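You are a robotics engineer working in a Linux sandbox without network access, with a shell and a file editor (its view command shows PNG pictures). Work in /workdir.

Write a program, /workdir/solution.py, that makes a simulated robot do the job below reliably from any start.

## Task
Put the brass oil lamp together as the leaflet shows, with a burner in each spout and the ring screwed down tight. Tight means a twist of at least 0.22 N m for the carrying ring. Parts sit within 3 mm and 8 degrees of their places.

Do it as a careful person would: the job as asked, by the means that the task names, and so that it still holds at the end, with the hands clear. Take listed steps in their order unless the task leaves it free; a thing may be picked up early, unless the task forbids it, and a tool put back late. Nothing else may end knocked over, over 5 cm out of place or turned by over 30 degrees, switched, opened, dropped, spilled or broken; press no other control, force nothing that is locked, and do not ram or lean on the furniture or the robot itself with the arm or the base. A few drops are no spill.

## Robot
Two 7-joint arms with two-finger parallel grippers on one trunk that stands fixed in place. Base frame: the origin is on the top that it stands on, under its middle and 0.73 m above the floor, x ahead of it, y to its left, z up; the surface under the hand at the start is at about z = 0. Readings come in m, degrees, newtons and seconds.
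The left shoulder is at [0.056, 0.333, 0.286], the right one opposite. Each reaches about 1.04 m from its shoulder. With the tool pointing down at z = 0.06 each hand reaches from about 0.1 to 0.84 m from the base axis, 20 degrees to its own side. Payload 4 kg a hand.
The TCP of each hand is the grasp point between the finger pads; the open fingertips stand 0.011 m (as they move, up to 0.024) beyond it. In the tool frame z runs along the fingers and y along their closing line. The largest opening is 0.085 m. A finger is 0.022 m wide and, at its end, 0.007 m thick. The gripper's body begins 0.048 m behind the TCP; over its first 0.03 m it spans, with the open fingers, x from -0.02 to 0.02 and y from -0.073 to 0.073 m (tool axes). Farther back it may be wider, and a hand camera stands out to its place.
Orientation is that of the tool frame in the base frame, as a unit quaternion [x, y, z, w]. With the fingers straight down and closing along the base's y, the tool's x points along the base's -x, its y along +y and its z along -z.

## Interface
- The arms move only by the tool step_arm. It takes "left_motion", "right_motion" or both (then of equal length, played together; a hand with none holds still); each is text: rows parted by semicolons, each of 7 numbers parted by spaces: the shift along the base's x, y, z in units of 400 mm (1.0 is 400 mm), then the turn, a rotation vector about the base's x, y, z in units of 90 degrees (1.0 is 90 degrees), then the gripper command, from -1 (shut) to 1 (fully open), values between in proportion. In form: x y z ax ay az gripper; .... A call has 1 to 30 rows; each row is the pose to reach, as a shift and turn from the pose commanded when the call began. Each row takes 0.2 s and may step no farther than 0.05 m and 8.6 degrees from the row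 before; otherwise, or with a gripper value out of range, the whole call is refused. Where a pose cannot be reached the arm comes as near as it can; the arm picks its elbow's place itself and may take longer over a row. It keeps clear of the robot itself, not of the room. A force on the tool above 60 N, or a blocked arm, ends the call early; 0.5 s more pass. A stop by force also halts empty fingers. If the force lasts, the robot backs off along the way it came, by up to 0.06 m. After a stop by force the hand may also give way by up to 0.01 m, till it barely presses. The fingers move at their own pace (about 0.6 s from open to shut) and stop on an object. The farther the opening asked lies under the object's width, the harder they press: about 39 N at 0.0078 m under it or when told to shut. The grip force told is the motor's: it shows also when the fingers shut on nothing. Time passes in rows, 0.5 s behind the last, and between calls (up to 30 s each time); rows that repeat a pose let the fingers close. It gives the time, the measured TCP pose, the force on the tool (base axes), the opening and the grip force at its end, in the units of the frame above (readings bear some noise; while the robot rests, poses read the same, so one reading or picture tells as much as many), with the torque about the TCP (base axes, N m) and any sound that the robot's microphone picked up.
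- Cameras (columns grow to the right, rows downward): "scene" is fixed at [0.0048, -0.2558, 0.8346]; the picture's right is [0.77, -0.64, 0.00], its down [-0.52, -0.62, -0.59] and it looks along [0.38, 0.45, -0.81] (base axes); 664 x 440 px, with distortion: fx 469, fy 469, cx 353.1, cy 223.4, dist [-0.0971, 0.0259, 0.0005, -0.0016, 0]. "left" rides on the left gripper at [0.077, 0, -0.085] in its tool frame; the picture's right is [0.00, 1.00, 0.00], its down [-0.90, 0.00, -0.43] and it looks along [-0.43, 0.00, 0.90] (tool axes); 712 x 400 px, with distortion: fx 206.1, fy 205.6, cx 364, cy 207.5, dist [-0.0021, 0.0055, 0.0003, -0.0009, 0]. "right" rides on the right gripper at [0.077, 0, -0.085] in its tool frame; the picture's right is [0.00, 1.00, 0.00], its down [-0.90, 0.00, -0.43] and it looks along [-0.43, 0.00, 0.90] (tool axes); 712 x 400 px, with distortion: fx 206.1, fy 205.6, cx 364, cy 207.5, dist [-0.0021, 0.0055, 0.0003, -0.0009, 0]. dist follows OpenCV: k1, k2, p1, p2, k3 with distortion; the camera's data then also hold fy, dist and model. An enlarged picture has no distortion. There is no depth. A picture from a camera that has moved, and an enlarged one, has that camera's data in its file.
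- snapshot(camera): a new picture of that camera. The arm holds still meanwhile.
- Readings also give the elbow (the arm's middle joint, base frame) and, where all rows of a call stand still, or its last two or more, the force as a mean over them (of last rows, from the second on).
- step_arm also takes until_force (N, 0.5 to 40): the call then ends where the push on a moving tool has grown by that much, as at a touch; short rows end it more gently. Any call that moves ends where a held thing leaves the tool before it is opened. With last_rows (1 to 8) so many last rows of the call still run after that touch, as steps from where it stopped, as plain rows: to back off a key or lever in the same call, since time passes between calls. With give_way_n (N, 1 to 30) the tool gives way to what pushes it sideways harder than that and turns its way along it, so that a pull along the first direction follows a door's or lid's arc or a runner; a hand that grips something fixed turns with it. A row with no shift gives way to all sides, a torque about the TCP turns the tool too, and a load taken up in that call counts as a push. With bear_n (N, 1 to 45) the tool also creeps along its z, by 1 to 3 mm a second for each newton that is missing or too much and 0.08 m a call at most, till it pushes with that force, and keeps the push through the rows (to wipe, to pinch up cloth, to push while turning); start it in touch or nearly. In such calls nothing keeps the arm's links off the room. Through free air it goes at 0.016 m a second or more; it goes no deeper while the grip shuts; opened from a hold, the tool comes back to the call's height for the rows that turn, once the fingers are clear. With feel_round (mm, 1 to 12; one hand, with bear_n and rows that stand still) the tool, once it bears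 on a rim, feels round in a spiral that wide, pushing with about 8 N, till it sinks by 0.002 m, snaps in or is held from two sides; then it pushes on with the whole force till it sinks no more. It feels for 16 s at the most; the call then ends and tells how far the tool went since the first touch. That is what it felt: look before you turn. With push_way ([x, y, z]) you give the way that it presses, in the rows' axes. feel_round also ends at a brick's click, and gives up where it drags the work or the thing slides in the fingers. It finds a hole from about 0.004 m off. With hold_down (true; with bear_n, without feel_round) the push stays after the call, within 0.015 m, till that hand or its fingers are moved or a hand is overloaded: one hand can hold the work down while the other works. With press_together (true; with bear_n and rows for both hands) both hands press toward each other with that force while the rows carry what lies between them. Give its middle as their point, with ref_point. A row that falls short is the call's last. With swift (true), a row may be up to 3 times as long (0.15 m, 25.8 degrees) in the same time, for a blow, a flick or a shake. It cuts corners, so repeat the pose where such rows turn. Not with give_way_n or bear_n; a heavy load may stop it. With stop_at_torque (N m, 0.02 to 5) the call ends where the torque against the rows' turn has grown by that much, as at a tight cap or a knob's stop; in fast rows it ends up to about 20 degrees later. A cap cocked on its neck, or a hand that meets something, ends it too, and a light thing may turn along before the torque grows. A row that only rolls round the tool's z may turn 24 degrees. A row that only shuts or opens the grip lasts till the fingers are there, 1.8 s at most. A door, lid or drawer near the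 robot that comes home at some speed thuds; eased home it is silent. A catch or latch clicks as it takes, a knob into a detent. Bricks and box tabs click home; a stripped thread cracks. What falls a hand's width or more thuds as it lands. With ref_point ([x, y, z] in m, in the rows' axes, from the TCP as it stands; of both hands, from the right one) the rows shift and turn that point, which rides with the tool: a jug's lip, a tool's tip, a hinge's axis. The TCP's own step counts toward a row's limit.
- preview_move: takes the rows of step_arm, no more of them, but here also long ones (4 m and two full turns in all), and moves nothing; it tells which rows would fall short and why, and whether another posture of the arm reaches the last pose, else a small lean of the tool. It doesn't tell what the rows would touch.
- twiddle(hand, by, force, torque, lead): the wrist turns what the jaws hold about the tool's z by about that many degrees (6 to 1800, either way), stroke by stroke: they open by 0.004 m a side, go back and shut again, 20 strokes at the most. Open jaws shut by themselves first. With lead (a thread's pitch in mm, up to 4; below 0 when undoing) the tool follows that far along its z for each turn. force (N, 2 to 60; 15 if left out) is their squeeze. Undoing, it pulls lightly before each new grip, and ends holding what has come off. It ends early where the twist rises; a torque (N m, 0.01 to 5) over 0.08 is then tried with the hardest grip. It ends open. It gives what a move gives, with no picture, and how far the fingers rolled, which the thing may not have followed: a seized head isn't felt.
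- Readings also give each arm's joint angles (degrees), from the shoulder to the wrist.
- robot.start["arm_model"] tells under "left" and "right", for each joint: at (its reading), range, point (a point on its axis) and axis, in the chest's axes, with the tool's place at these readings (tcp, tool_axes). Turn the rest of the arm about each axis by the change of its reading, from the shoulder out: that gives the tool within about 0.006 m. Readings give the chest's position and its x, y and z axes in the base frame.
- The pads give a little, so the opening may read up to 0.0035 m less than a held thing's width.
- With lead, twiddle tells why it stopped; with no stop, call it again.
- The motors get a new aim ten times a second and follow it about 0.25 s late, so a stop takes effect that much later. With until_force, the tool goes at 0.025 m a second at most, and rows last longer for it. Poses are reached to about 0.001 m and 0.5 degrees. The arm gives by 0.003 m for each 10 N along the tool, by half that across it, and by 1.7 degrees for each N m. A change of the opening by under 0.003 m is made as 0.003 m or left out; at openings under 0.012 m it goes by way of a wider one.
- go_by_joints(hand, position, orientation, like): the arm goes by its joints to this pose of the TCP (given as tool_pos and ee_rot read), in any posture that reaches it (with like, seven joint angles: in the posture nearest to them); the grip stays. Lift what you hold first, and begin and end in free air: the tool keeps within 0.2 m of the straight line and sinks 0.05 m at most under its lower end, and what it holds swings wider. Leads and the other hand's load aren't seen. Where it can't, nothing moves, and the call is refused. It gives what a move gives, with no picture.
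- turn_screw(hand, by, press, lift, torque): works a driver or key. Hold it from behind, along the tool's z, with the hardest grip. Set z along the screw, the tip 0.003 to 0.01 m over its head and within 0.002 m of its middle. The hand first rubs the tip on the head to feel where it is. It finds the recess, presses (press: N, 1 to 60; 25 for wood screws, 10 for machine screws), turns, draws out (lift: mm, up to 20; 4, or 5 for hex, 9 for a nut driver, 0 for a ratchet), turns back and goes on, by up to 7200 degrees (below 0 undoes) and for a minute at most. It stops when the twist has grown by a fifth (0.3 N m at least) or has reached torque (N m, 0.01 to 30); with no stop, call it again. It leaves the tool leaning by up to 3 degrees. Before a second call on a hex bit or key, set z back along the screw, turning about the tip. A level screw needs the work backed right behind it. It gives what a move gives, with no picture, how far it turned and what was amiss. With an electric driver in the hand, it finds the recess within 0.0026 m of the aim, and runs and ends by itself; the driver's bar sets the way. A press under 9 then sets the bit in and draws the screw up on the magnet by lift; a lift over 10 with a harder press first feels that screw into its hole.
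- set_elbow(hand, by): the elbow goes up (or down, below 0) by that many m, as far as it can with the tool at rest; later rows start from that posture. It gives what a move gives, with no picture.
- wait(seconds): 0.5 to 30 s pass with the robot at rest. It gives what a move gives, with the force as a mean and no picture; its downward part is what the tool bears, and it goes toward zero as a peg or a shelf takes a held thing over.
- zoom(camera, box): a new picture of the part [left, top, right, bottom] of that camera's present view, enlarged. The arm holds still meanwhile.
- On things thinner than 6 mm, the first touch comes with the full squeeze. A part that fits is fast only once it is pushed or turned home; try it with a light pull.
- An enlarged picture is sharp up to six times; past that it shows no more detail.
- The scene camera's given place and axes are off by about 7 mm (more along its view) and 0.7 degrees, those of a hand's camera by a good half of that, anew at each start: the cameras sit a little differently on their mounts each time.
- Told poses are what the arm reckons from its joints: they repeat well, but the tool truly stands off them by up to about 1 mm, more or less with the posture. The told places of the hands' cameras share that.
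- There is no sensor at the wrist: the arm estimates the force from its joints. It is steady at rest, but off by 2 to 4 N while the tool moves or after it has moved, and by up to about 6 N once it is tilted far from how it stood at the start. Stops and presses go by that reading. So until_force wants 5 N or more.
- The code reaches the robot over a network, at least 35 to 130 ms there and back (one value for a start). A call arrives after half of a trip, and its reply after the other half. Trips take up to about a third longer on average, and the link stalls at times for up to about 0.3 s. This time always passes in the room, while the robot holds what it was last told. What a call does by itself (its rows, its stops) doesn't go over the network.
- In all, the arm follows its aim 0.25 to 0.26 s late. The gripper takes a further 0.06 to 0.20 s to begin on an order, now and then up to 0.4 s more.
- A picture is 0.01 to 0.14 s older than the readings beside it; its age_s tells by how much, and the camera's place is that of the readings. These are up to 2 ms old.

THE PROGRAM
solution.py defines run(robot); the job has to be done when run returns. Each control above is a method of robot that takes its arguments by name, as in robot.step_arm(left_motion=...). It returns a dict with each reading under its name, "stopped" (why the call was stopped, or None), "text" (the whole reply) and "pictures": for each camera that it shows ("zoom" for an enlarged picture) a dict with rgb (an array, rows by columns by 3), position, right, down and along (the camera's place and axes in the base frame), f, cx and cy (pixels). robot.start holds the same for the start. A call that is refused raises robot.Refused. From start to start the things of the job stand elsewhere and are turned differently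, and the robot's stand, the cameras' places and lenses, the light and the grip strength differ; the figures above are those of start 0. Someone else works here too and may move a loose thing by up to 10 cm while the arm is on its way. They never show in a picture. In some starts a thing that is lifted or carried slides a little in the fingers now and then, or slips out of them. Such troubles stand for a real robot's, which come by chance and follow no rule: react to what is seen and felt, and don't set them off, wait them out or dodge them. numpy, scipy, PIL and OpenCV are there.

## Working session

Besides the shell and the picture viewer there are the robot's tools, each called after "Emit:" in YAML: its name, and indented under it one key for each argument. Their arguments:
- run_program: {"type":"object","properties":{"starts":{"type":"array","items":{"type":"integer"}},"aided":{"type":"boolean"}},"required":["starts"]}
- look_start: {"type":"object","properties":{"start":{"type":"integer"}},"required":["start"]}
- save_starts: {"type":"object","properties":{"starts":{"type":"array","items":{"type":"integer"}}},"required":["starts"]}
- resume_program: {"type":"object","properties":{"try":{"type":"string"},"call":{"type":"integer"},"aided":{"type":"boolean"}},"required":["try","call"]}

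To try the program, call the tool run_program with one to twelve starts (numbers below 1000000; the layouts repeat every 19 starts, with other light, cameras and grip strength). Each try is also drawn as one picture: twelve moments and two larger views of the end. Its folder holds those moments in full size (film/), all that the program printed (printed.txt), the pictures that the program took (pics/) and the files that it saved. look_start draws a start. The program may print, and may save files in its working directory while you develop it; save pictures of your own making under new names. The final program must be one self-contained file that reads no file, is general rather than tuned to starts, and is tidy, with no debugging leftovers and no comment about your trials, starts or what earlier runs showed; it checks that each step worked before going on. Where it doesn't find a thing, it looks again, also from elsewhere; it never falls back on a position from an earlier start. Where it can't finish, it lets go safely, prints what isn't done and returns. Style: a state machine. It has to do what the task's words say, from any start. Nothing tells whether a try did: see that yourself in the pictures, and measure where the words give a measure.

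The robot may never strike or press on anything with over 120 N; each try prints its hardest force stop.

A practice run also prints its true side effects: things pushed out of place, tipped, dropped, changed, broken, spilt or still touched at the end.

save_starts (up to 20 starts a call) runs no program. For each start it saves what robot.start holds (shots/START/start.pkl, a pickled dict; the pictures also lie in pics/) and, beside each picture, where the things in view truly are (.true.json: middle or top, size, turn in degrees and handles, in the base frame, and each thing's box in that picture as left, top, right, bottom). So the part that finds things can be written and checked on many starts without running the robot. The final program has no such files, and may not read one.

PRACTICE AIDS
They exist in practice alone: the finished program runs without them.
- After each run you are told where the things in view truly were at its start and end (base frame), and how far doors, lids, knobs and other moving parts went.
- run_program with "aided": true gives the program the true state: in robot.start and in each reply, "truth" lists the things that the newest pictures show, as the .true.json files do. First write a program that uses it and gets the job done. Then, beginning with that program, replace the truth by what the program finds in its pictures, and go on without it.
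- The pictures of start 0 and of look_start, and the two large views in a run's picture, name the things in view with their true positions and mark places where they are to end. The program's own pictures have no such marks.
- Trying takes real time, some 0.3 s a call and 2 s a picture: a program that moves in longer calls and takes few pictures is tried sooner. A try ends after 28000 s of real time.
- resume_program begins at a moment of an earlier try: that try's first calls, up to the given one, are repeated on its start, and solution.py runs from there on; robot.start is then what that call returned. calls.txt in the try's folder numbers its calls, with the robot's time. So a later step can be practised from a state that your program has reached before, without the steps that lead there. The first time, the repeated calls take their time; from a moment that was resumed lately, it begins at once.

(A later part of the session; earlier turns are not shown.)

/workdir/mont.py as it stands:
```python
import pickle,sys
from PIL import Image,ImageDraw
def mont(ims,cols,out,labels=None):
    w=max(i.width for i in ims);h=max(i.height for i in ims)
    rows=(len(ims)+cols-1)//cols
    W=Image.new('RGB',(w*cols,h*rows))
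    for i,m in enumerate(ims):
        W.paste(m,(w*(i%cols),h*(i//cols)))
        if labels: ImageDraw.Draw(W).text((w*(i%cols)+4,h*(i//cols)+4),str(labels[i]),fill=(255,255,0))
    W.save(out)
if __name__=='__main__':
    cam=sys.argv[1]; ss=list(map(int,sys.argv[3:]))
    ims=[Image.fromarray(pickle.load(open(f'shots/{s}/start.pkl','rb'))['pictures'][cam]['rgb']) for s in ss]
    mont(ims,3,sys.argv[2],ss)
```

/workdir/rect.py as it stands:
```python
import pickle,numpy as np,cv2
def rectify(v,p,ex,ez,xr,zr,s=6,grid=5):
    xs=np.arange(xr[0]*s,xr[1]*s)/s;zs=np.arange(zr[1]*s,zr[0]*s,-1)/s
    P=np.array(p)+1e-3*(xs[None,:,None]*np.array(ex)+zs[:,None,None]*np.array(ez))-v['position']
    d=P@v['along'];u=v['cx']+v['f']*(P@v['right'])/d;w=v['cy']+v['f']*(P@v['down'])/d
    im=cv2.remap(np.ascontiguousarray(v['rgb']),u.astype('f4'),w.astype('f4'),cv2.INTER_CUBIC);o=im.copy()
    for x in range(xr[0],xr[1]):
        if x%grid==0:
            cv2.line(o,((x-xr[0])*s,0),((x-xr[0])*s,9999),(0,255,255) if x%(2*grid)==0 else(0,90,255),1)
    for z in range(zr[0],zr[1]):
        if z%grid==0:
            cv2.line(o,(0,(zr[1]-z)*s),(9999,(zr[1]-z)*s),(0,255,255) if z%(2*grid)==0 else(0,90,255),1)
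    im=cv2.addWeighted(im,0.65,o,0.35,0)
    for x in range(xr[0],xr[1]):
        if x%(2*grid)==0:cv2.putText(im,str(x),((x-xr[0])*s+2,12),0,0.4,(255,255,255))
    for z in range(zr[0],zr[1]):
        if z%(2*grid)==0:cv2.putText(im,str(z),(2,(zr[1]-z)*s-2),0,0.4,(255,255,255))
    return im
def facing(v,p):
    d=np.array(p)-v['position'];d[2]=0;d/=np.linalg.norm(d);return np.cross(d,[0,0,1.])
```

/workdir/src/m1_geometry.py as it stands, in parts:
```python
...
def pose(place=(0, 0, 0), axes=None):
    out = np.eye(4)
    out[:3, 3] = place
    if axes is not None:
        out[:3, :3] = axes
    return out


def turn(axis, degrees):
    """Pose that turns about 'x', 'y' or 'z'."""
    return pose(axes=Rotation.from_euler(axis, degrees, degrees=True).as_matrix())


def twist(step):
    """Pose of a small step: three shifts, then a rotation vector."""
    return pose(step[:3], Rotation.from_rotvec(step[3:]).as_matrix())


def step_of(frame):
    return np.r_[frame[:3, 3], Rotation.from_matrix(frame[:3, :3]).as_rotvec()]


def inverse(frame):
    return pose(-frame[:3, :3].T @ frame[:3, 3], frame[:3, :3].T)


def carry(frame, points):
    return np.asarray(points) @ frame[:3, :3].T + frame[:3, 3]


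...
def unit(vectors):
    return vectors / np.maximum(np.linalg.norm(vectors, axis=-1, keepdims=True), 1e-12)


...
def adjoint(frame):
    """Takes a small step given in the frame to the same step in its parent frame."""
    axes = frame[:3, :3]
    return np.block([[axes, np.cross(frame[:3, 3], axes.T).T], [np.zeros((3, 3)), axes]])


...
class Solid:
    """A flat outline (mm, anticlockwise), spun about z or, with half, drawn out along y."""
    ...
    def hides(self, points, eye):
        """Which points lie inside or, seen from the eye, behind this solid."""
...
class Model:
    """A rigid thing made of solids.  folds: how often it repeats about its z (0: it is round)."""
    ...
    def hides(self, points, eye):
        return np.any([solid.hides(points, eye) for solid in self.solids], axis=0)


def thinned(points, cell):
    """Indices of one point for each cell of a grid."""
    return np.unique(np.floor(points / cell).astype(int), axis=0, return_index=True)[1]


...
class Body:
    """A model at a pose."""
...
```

View /tmp/a.png

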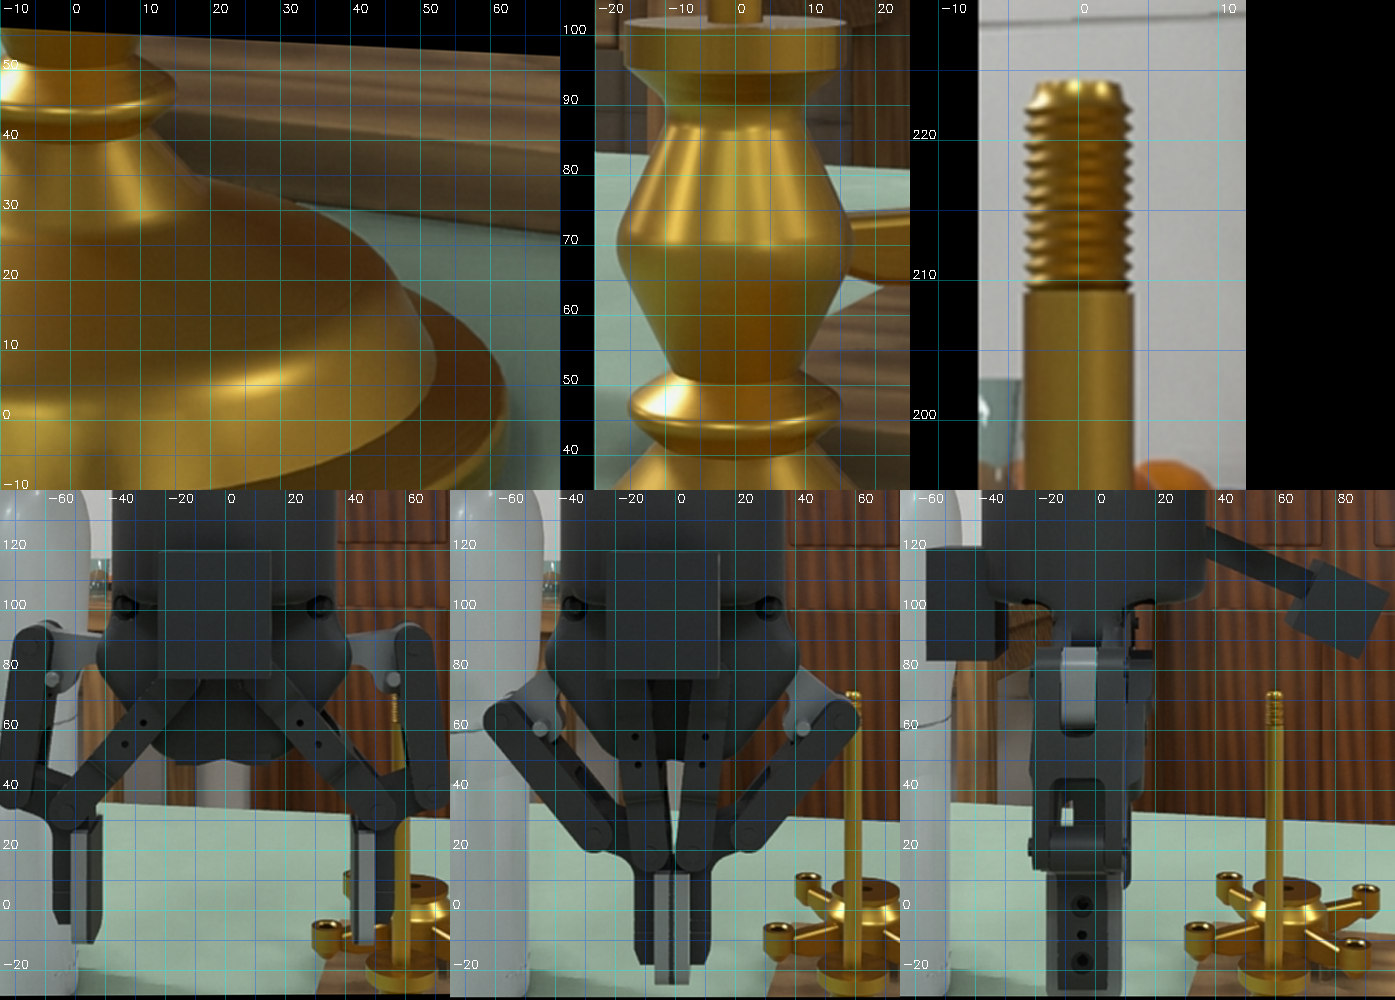

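```bash
cd /workdir
cat > src/m2_models.py <<'E'


# ---------------------------------------------------------------- the things of the job (mm)

SPOUT_REACH, SPOUT_TOP = 66, 33
QUARTERS = [turn("z", 90 * k) for k in range(4)]
HALVES = QUARTERS[::2]

SHAPES = dict(
    foot=[(0, 0), (62, 0), (62, 5), (52, 6), (47, 16), (18, 31), (10, 41), (15, 44.5), (9, 50), (17, 68), (10, 88), (16, 93), (16, 100), (4, 100), (4, 207), (3.7, 207.3), (3.7, 220.5), (2.8, 222), (0, 222)],
    font=[(4.5, 0), (14.5, 0), (15, 3), (26, 11), (26, 30.5), (23.5, 37), (19, 40.5), (22, 43), (22, 46), (4.5, 46)],
    arm=[(24, 10), (48, 12), (59, 16), (59, 28.5), (24, 28.5)],
    spout=[(0, 14), (5.5, 14), (10, 20), (10, 33), (6.5, 33), (5, 31), (5, 21), (0, 21)],
    burner=[(0, 0), (2.7, 0), (4.5, 3), (4.5, 10), (8, 10), (8, 12), (7, 13), (7, 24), (8, 25.5), (8, 27), (3, 29.5), (0, 29.5)],
    dome=[(4.5, 0), (22, 0), (22, 3), (18, 10), (8, 15.5), (11.3, 20), (11.3, 33), (8, 37), (10.5, 40), (4.5, 40)],
    hub=[(4.5, 0), (12, 0), (12, 2.5), (11, 3.5), (11, 18.5), (12, 19.5), (12, 22), (4.5, 22)],
    shield=[(0, 1.4), (16, 8), (24, 27), (24, 45), (10, 42.2), (0, 48), (-10, 42.2), (-24, 45), (-24, 27), (-16, 8)],
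    socket=[(4.2, 0), (10.5, 0), (10.5, 4), (8.5, 6), (8.5, 18), (5, 22), (0, 22), (0, 16), (4.2, 16)],
    loop=[(13, -4), (22, -4), (22, 4), (13, 4)],
    branch=[(10, 12), (28, 8), (45, 15), (64, 15)],
)


def build(s):
    path = [(x, 0, z) for x, z in s["branch"]]
    return dict(
        foot=Model("foot", [Solid(s["foot"])], 0),
        font=Model("font", [Solid(s["font"])] + [Solid(s["arm"], 6, q) for q in QUARTERS]
                   + [Solid(s["spout"], None, q @ pose((SPOUT_REACH * MM, 0, 0))) for q in QUARTERS], 4),
        burner=Model("burner", [Solid(s["burner"]), bar((0, 0, 29), (0, 0, 34), 2.7, brass=False)], 0, 0.5 * MM),
        dome=Model("dome", [Solid(s["dome"])], 0),
        shade=Model("shade holder", [Solid(s["hub"])]
                    + [Solid(s["shield"], 1, h @ pose((64 * MM, 0, 0)) @ turn("z", 90)) for h in HALVES]
                    + [bar(a, b, 2.3, h) for h in HALVES for a, b in zip(path, path[1:])], 2),
        ring=Model("ring", [Solid(s["socket"]), Solid(s["loop"], None, pose((0, 0, 41 * MM)) @ turn("x", 90))], 2))
E
cat > src/m3_vision.py <<'E'


# ---------------------------------------------------------------- pictures

def ramp(values, low, high):
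    return np.clip((values - low) / (high - low), 0, 1)


def brassness(rgb):
    """How much each pixel looks like brass, 0 to 1."""
    r, g, b = np.moveaxis(np.log(cv2.GaussianBlur(rgb, (0, 0), 0.8) + 6), -1, 0)
    yellow = (g - b) - 0.35 * np.maximum(r - g, 0)
    return (ramp(yellow, 0.3, 0.5) * ramp(r - g, -0.1, -0.02)).astype(np.float32)


class View:
    """An enlarged picture with the pose of its camera."""

    def __init__(self, picture, hand, mount=None, gains=1.0):
        self.rgb = picture["rgb"].astype(np.float32)
        self.brass = brassness(self.rgb * np.float32(gains))
        self.f, self.centre = picture["f"], np.array([picture["cx"], picture["cy"]])
        self.size = np.array(self.rgb.shape[1::-1])
        axes = np.array([picture[k] for k in ("right", "down", "along")]).T
        self.told = pose(picture["position"], Rotation.from_matrix(axes).as_matrix())
        self.camera = self.told if mount is None else self.told @ mount
        self.hand = hand
        self.blockers = []

    @property
    def eye(self):
        return self.camera[:3, 3]

    def project(self, points):
        local = (points - self.eye) @ self.camera[:3, :3]
        return self.centre + self.f * local[..., :2] / np.maximum(local[..., 2:], 1e-3)

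    def rays(self, pixels):
        flat = (np.asarray(pixels, float) - self.centre) / self.f
        return np.insert(flat, 2, 1, axis=-1) @ self.camera[:3, :3].T

    def shows(self, pixels, border=0):
        return ((pixels >= border) & (pixels <= self.size - 1 - border)).all(-1)

    def scale(self, point):
        """Pixels per m at that point."""
        return self.f / max((point - self.eye) @ self.camera[:3, 2], 1e-3)


def visible_edges(view, body, others=(), creases=True, spacing=4.0):
    """The body's edges as the view shows them: points, pixels, outward normals, is-outline."""
    points, tangents, first, second = np.moveaxis(body.model.edges, 1, 0)
    eye = carry(inverse(body.pose), view.eye)
    sight = eye - points
    front1, front2 = np.einsum("ij,ij->i", first, sight) > 0, np.einsum("ij,ij->i", second, sight) > 0
    convex = np.einsum("ij,ij->i", np.cross(first, second), tangents) != 0
    outline = (front1 != front2) & convex
    sharp = front1 & front2 & (np.einsum("ij,ij->i", first, second) < 0.3) & creases
    keep = np.flatnonzero(outline | sharp)
    world = carry(body.pose, points[keep])
    pixels = view.project(world)
    inside = view.shows(pixels, 3)
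    keep, world, pixels = keep[inside], world[inside], pixels[inside]
    if len(keep):
        free = ~body.model.hides(points[keep], eye)
        keep, world, pixels = keep[free], world[free], pixels[free]
        few = thinned(pixels, spacing)
        for other in [*others, *view.blockers]:
            few = few[~other.hides(world[few], view.eye)]
        keep, world, pixels = keep[few], world[few], pixels[few]
    axes = body.pose[:3, :3].T
    along = view.project(world + tangents[keep] @ axes * 1e-4) - pixels
    normals = unit(along[:, ::-1] * [1, -1])
    outward = view.project(world + (first[keep] + second[keep]) @ axes * 1e-4) - pixels
    normals *= np.where(np.einsum("ij,ij->i", normals, outward) < 0, -1, 1)[:, None]
    return world, pixels, normals, outline[keep], keep


@dataclass
class Matches:
    """For each edge point: how its pixel moves with the body, and the edges that the picture offers."""
    slopes: np.ndarray
    offsets: np.ndarray
    scores: np.ndarray
    outline: np.ndarray
    scale: float


def match_edges(view, body, reach, others=(), creases=True):
    """Searches along the normals of the predicted edges, reach m to either side."""
    scale = view.scale(body.middle)
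    world, pixels, normals, outline, keep = visible_edges(view, body, others, creases)
    if len(world) < 4:
        return Matches(np.zeros((0, 6)), np.zeros((0, 4)), np.zeros((0, 4)), np.zeros(0, bool), scale)
    span = int(np.clip(reach * scale, 3, 90)) + 4
    steps = np.arange(-span, span + 0.25, 0.5)
    lines = pixels[:, None] + steps[:, None] * normals[:, None]
    aside = (normals[:, ::-1] * [1, -1])[:, None]

    def sample(image):
        return np.mean([cv2.remap(image, (lines + k * aside).astype(np.float32), None, cv2.INTER_LINEAR,
                                  borderMode=cv2.BORDER_REPLICATE) for k in (-1.2, 0, 1.2)], axis=0)

    colour, brass = sample(view.rgb), sample(view.brass)
    change = np.linalg.norm(ndimage.gaussian_filter1d(colour, 1.6, axis=1, order=1), axis=2)
    level = ndimage.uniform_filter1d(colour.mean(2), 9, axis=1) + 30
    peak = np.zeros(change.shape, bool)
    peak[:, 8:-8] = ((change >= np.roll(change, 1, 1)) & (change > np.roll(change, -1, 1)))[:, 8:-8]
    brass = ndimage.uniform_filter1d(brass, 5, axis=1)
    inner, outer = np.roll(brass, 5, 1), np.roll(brass, -5, 1)
    kind = 0.25 * np.maximum(inner, outer) * creases + outline[:, None] * np.maximum(inner - outer, 0)
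    score = ramp(change / level, 0.004, 0.03) * kind * peak * view.shows(lines, 2)
    best = np.argsort(-score, axis=1)[:, :4]
    before, at, after = (np.take_along_axis(change, np.clip(best + k, 0, len(steps) - 1), 1) for k in (-1, 0, 1))
    offsets = steps[best] + 0.25 * (after - before) / np.maximum(2 * at - before - after, 1e-6)
    local = (world - view.eye) @ view.camera[:3, :3]
    pull = np.c_[normals, -np.einsum("ij,ij->i", normals, local[:, :2]) / local[:, 2]] * view.f / local[:, 2:]
    pull = pull @ view.camera[:3, :3].T @ body.pose[:3, :3]
    slopes = np.c_[pull, np.cross(carry(inverse(body.pose), world), pull)]
    out = Matches(slopes, offsets, np.take_along_axis(score, best, 1), outline, scale)
    out.keep = keep
    return out


def solve_matches(matches, slopes, reach, stiffness, pull):
    """Step that brings the predicted edges onto the pictured ones, against a spring; and its information."""
    offsets, scores = (np.concatenate([getattr(m, k) for m in matches]) for k in ("offsets", "scores"))
    scale = np.concatenate([np.full(len(m.scores), m.scale) for m in matches])
    slopes = np.concatenate(slopes)
    step = np.zeros(len(pull))
    for width in np.geomspace(reach, reach / 4, 7):
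        width = np.maximum(width * scale, 1.0)[:, None]
        misses = offsets - (slopes @ step)[:, None]
        likely = scores * np.exp(-0.5 * (misses / width) ** 2)
        weights = likely * likely.max(1, keepdims=True) / (likely.sum(1, keepdims=True) + 1e-6) / (4 + width ** 2)
        information = (slopes * weights.sum(1)[:, None]).T @ slopes + stiffness
        step = np.linalg.solve(information, slopes.T @ (weights * offsets).sum(1) + pull)
    return step, information


def agreement(matches):
    """Share of the predicted outline that has a pictured edge right on it."""
    hits = [((np.abs(m.offsets) < max(1.5, 0.3 * MM * m.scale)) & (m.scores > 0.05)).any(1)[m.outline] for m in matches]
    hits = np.concatenate(hits)
    return hits.mean() if len(hits) >= 12 else 0.0


def fit_pose(views, body, reach, slack=(0.02,) * 3 + (0.3,) * 3, others=()):
    """Moves the body onto its edges in the views.  slack: how far each own axis may stray (m, rad)."""
    stiffness = np.diag(1 / np.square(slack))
    moved = Body(body.model, body.pose)
    for now in np.geomspace(reach, 0.5 * MM, 3 + int(np.log2(reach / MM + 1) * 1.5)):
        matches = [match_edges(view, moved, now, others, now < 2.5 * MM) for view in views]
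        home = step_of(inverse(moved.pose) @ body.pose)
        step, _ = solve_matches(matches, [m.slopes for m in matches], now, stiffness, stiffness @ home)
        moved.pose = moved.pose @ twist(step)
    return moved, agreement([match_edges(view, moved, 0.5 * MM, others) for view in views])


def fit_mount(views, foot, others=()):
    """Finds how one hand's camera truly sits, from views of the foot, which stands upright on the table."""
    slack = np.r_[[5 * MM] * 3, [np.radians(0.5)] * 3, 0.02, 0.02]
    stiffness = np.diag(1 / slack ** 2)
    foot, mount = Body(foot.model, foot.pose), np.eye(4)
    for reach in np.geomspace(12 * MM, 0.7 * MM, 10):
        for view in views:
            view.camera = view.told @ mount
        matches = [match_edges(view, foot, reach, others, reach < 2 * MM) for view in views]
        slopes = [np.c_[-m.slopes @ adjoint(inverse(foot.pose) @ view.camera), m.slopes[:, :2]]
                  for m, view in zip(matches, views)]
        step, _ = solve_matches(matches, slopes, reach, stiffness, stiffness @ np.r_[-step_of(mount), 0, 0])
        mount = mount @ twist(step[:6])
        foot.pose = foot.pose @ pose((*step[6:], 0))
    for view in views:
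        view.camera = view.told @ mount
    return mount, foot, agreement([match_edges(view, foot, 0.7 * MM, others) for view in views])
E
cat > build.sh <<'E'
#!/bin/sh
cd /workdir; cat src/m[0-9]_*.py > lib.py
E
chmod +x build.sh; ./build.sh
cat > dev.py <<'E'
from lib import *
import pickle
from PIL import Image
from mont import mont
np.set_printoptions(precision=2,suppress=True,linewidth=170)
def load(run): return pickle.load(open(f'runs/{run}/views.pkl','rb'))
def draw(view,bodies,z=1,others=()):
    im=cv2.resize(view.rgb.astype('u1'),None,fx=z,fy=z,interpolation=cv2.INTER_CUBIC)
    for b in bodies:
        e=visible_edges(view,b,[o for o in [*bodies,*others] if o is not b])
        for p,o in zip(e[1],e[3]): cv2.circle(im,tuple(np.round(((p+0.5)*z-0.5)*16).astype(int)),12,(255,0,0) if o else (0,80,255),-1,cv2.LINE_AA,4)
    return Image.fromarray(im)
def fmt(T): 
    s=step_of(T);return '%s mm %s deg'%(s[:3]*1e3,np.degrees(s[3:]))
E
cat > /tmp/k.py <<'E'
from dev import *
import time
t=time.time();M=build(SHAPES);print(time.time()-t,{k:len(m.edges) for k,m in M.items()})
A=load('012_start0');B=load('011_start4');ims=[]
for V,p in((A[:15],(0.395,0.141,0)),(A[18:27],(0.395,0.141,0)),(B[:15],(0.312,0.102,0))):
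    vs=[View(v,v['hand']) for v in V];t=time.time()
    m,f,a=fit_mount(vs,Body(M['foot'],pose(p)));print(fmt(m),f.pose[:3,3]*1e3,a,time.time()-t)
    ims+=[draw(v,[f]) for v in(vs[1],vs[-3])]
mont(ims,2,'/tmp/a.png')
E
PYTHONPATH=. python3 /tmp/k.py
```

```text
Traceback (most recent call last):
  File "/tmp/k.py", line 1, in <module>
    from dev import *
  File "/workdir/dev.py", line 1, in <module>
    from lib import *
  File "/workdir/lib.py", line 9, in <module>
    import cv2
ModuleNotFoundError: No module named 'cv2'
```

View /tmp/a.png

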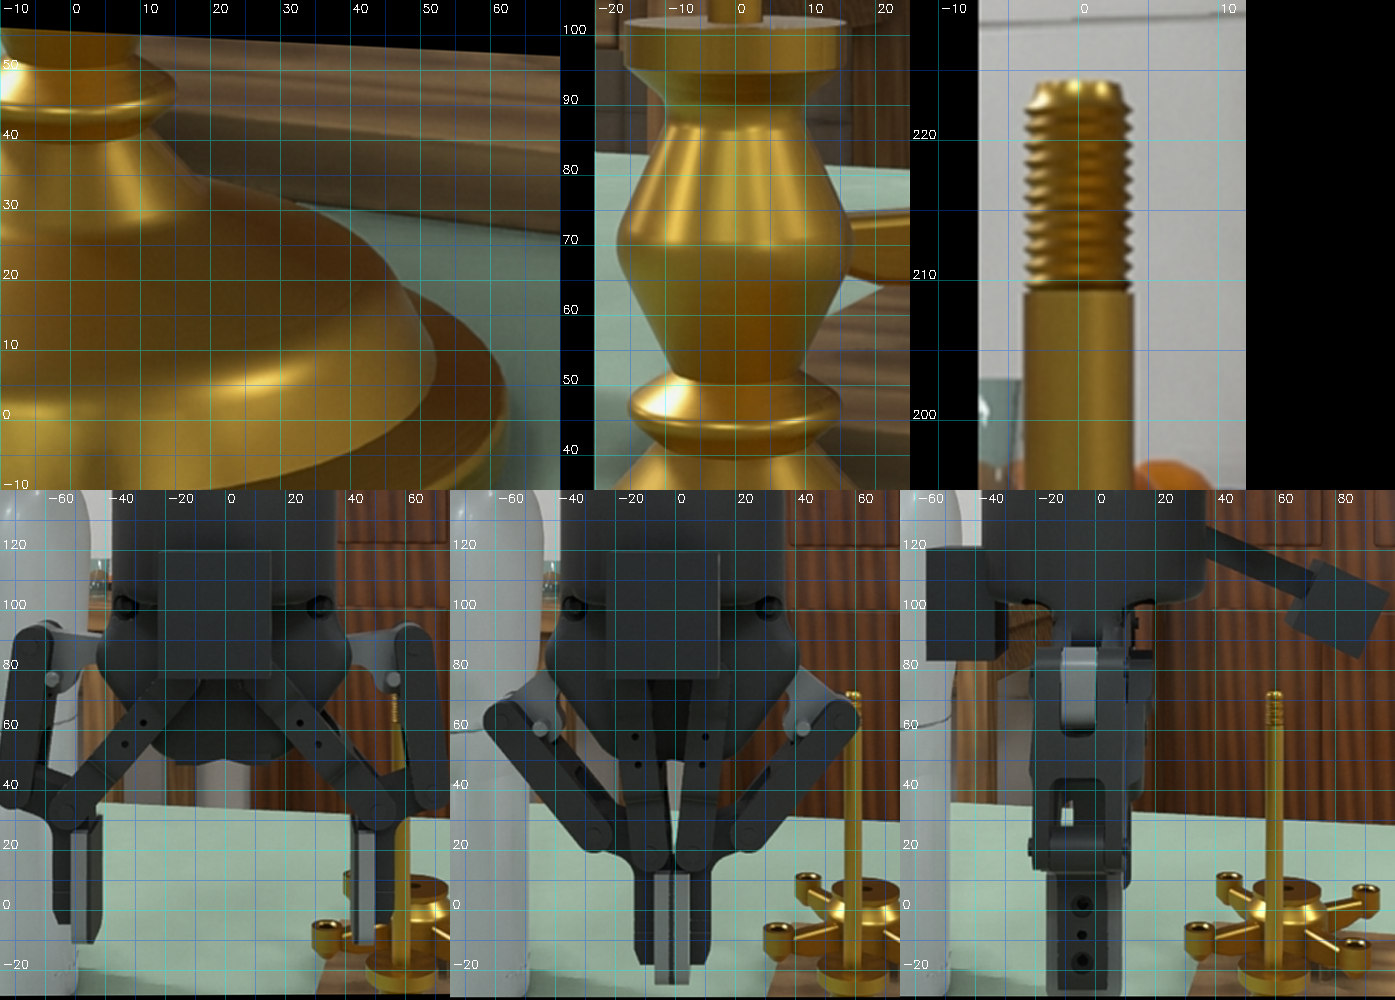

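```bash
cd /workdir; ls -la . src runs | head -80; cat /tmp/k.py
```

```text
.:
total 92
drwxr-xr-x  7 agent agent  4096 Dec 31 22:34 .
drwxr-xr-x 22 root  root   4096 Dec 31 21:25 ..
-rwxr-xr-x  1 agent agent    52 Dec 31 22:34 build.sh
-rw-r--r--  1 agent agent   690 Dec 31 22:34 dev.py
-rw-r--r--  1 agent agent 21321 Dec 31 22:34 lib.py
-rw-r--r--  1 agent agent   632 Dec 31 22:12 mont.py
drwxr-xr-x  2 agent agent  4096 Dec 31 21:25 pics
-rw-r--r--  1 agent agent  1151 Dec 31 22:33 rect.py
drwxr-xr-x 13 agent agent  4096 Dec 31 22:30 runs
drwxr-xr-x 21 agent agent  4096 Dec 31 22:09 shots
-rw-r--r--  1 agent agent  8292 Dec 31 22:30 solution.py
drwxr-xr-x  2 agent agent  4096 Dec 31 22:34 src
drwxr-xr-x  3 agent agent  4096 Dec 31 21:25 start0
-rw-r--r--  1 agent agent   793 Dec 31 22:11 tab.py
-rw-r--r--  1 agent agent   292 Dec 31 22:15 vw.py

runs:
total 52
drwxr-xr-x 13 agent agent 4096 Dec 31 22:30 .
drwxr-xr-x  7 agent agent 4096 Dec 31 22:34 ..
drwxr-xr-x  4 agent agent 4096 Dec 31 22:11 002_start0
drwxr-xr-x  4 agent agent 4096 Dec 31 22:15 003_start3
drwxr-xr-x  4 agent agent 4096 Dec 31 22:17 004_start0
drwxr-xr-x  4 agent agent 4096 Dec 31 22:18 005_start0
drwxr-xr-x  4 agent agent 4096 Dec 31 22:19 006_start0
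drwxr-xr-x  4 agent agent 4096 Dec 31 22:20 007_start0
drwxr-xr-x  3 agent agent 4096 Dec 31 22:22 008_start0
drwxr-xr-x  4 agent agent 4096 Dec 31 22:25 009_start0
drwxr-xr-x  4 agent agent 4096 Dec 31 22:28 010_start0
drwxr-xr-x  4 agent agent 4096 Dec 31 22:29 011_start4
drwxr-xr-x  4 agent agent 4096 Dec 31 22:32 012_start0

src:
total 64
drwxr-xr-x 2 agent agent  4096 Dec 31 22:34 .
drwxr-xr-x 7 agent agent  4096 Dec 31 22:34 ..
-rw-r--r-- 1 agent agent  1177 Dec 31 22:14 e1.py
-rw-r--r-- 1 agent agent  1850 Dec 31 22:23 e2.py
-rw-r--r-- 1 agent agent   765 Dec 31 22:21 e3.py
-rw-r--r-- 1 agent agent  2314 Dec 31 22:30 e4.py
-rw-r--r-- 1 agent agent  1008 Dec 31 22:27 e5.py
-rw-r--r-- 1 agent agent  5978 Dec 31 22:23 exp_base.py
-rw-r--r-- 1 agent agent 10243 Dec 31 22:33 m1_geometry.py
-rw-r--r-- 1 agent agent  2226 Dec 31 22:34 m2_models.py
-rw-r--r-- 1 agent agent  8852 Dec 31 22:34 m3_vision.py
from dev import *
import time
t=time.time();M=build(SHAPES);print(time.time()-t,{k:len(m.edges) for k,m in M.items()})
A=load('012_start0');B=load('011_start4');ims=[]
for V,p in((A[:15],(0.395,0.141,0)),(A[18:27],(0.395,0.141,0)),(B[:15],(0.312,0.102,0))):
    vs=[View(v,v['hand']) for v in V];t=time.time()
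    m,f,a=fit_mount(vs,Body(M['foot'],pose(p)));print(fmt(m),f.pose[:3,3]*1e3,a,time.time()-t)
    ims+=[draw(v,[f]) for v in(vs[1],vs[-3])]
mont(ims,2,'/tmp/a.png')
```

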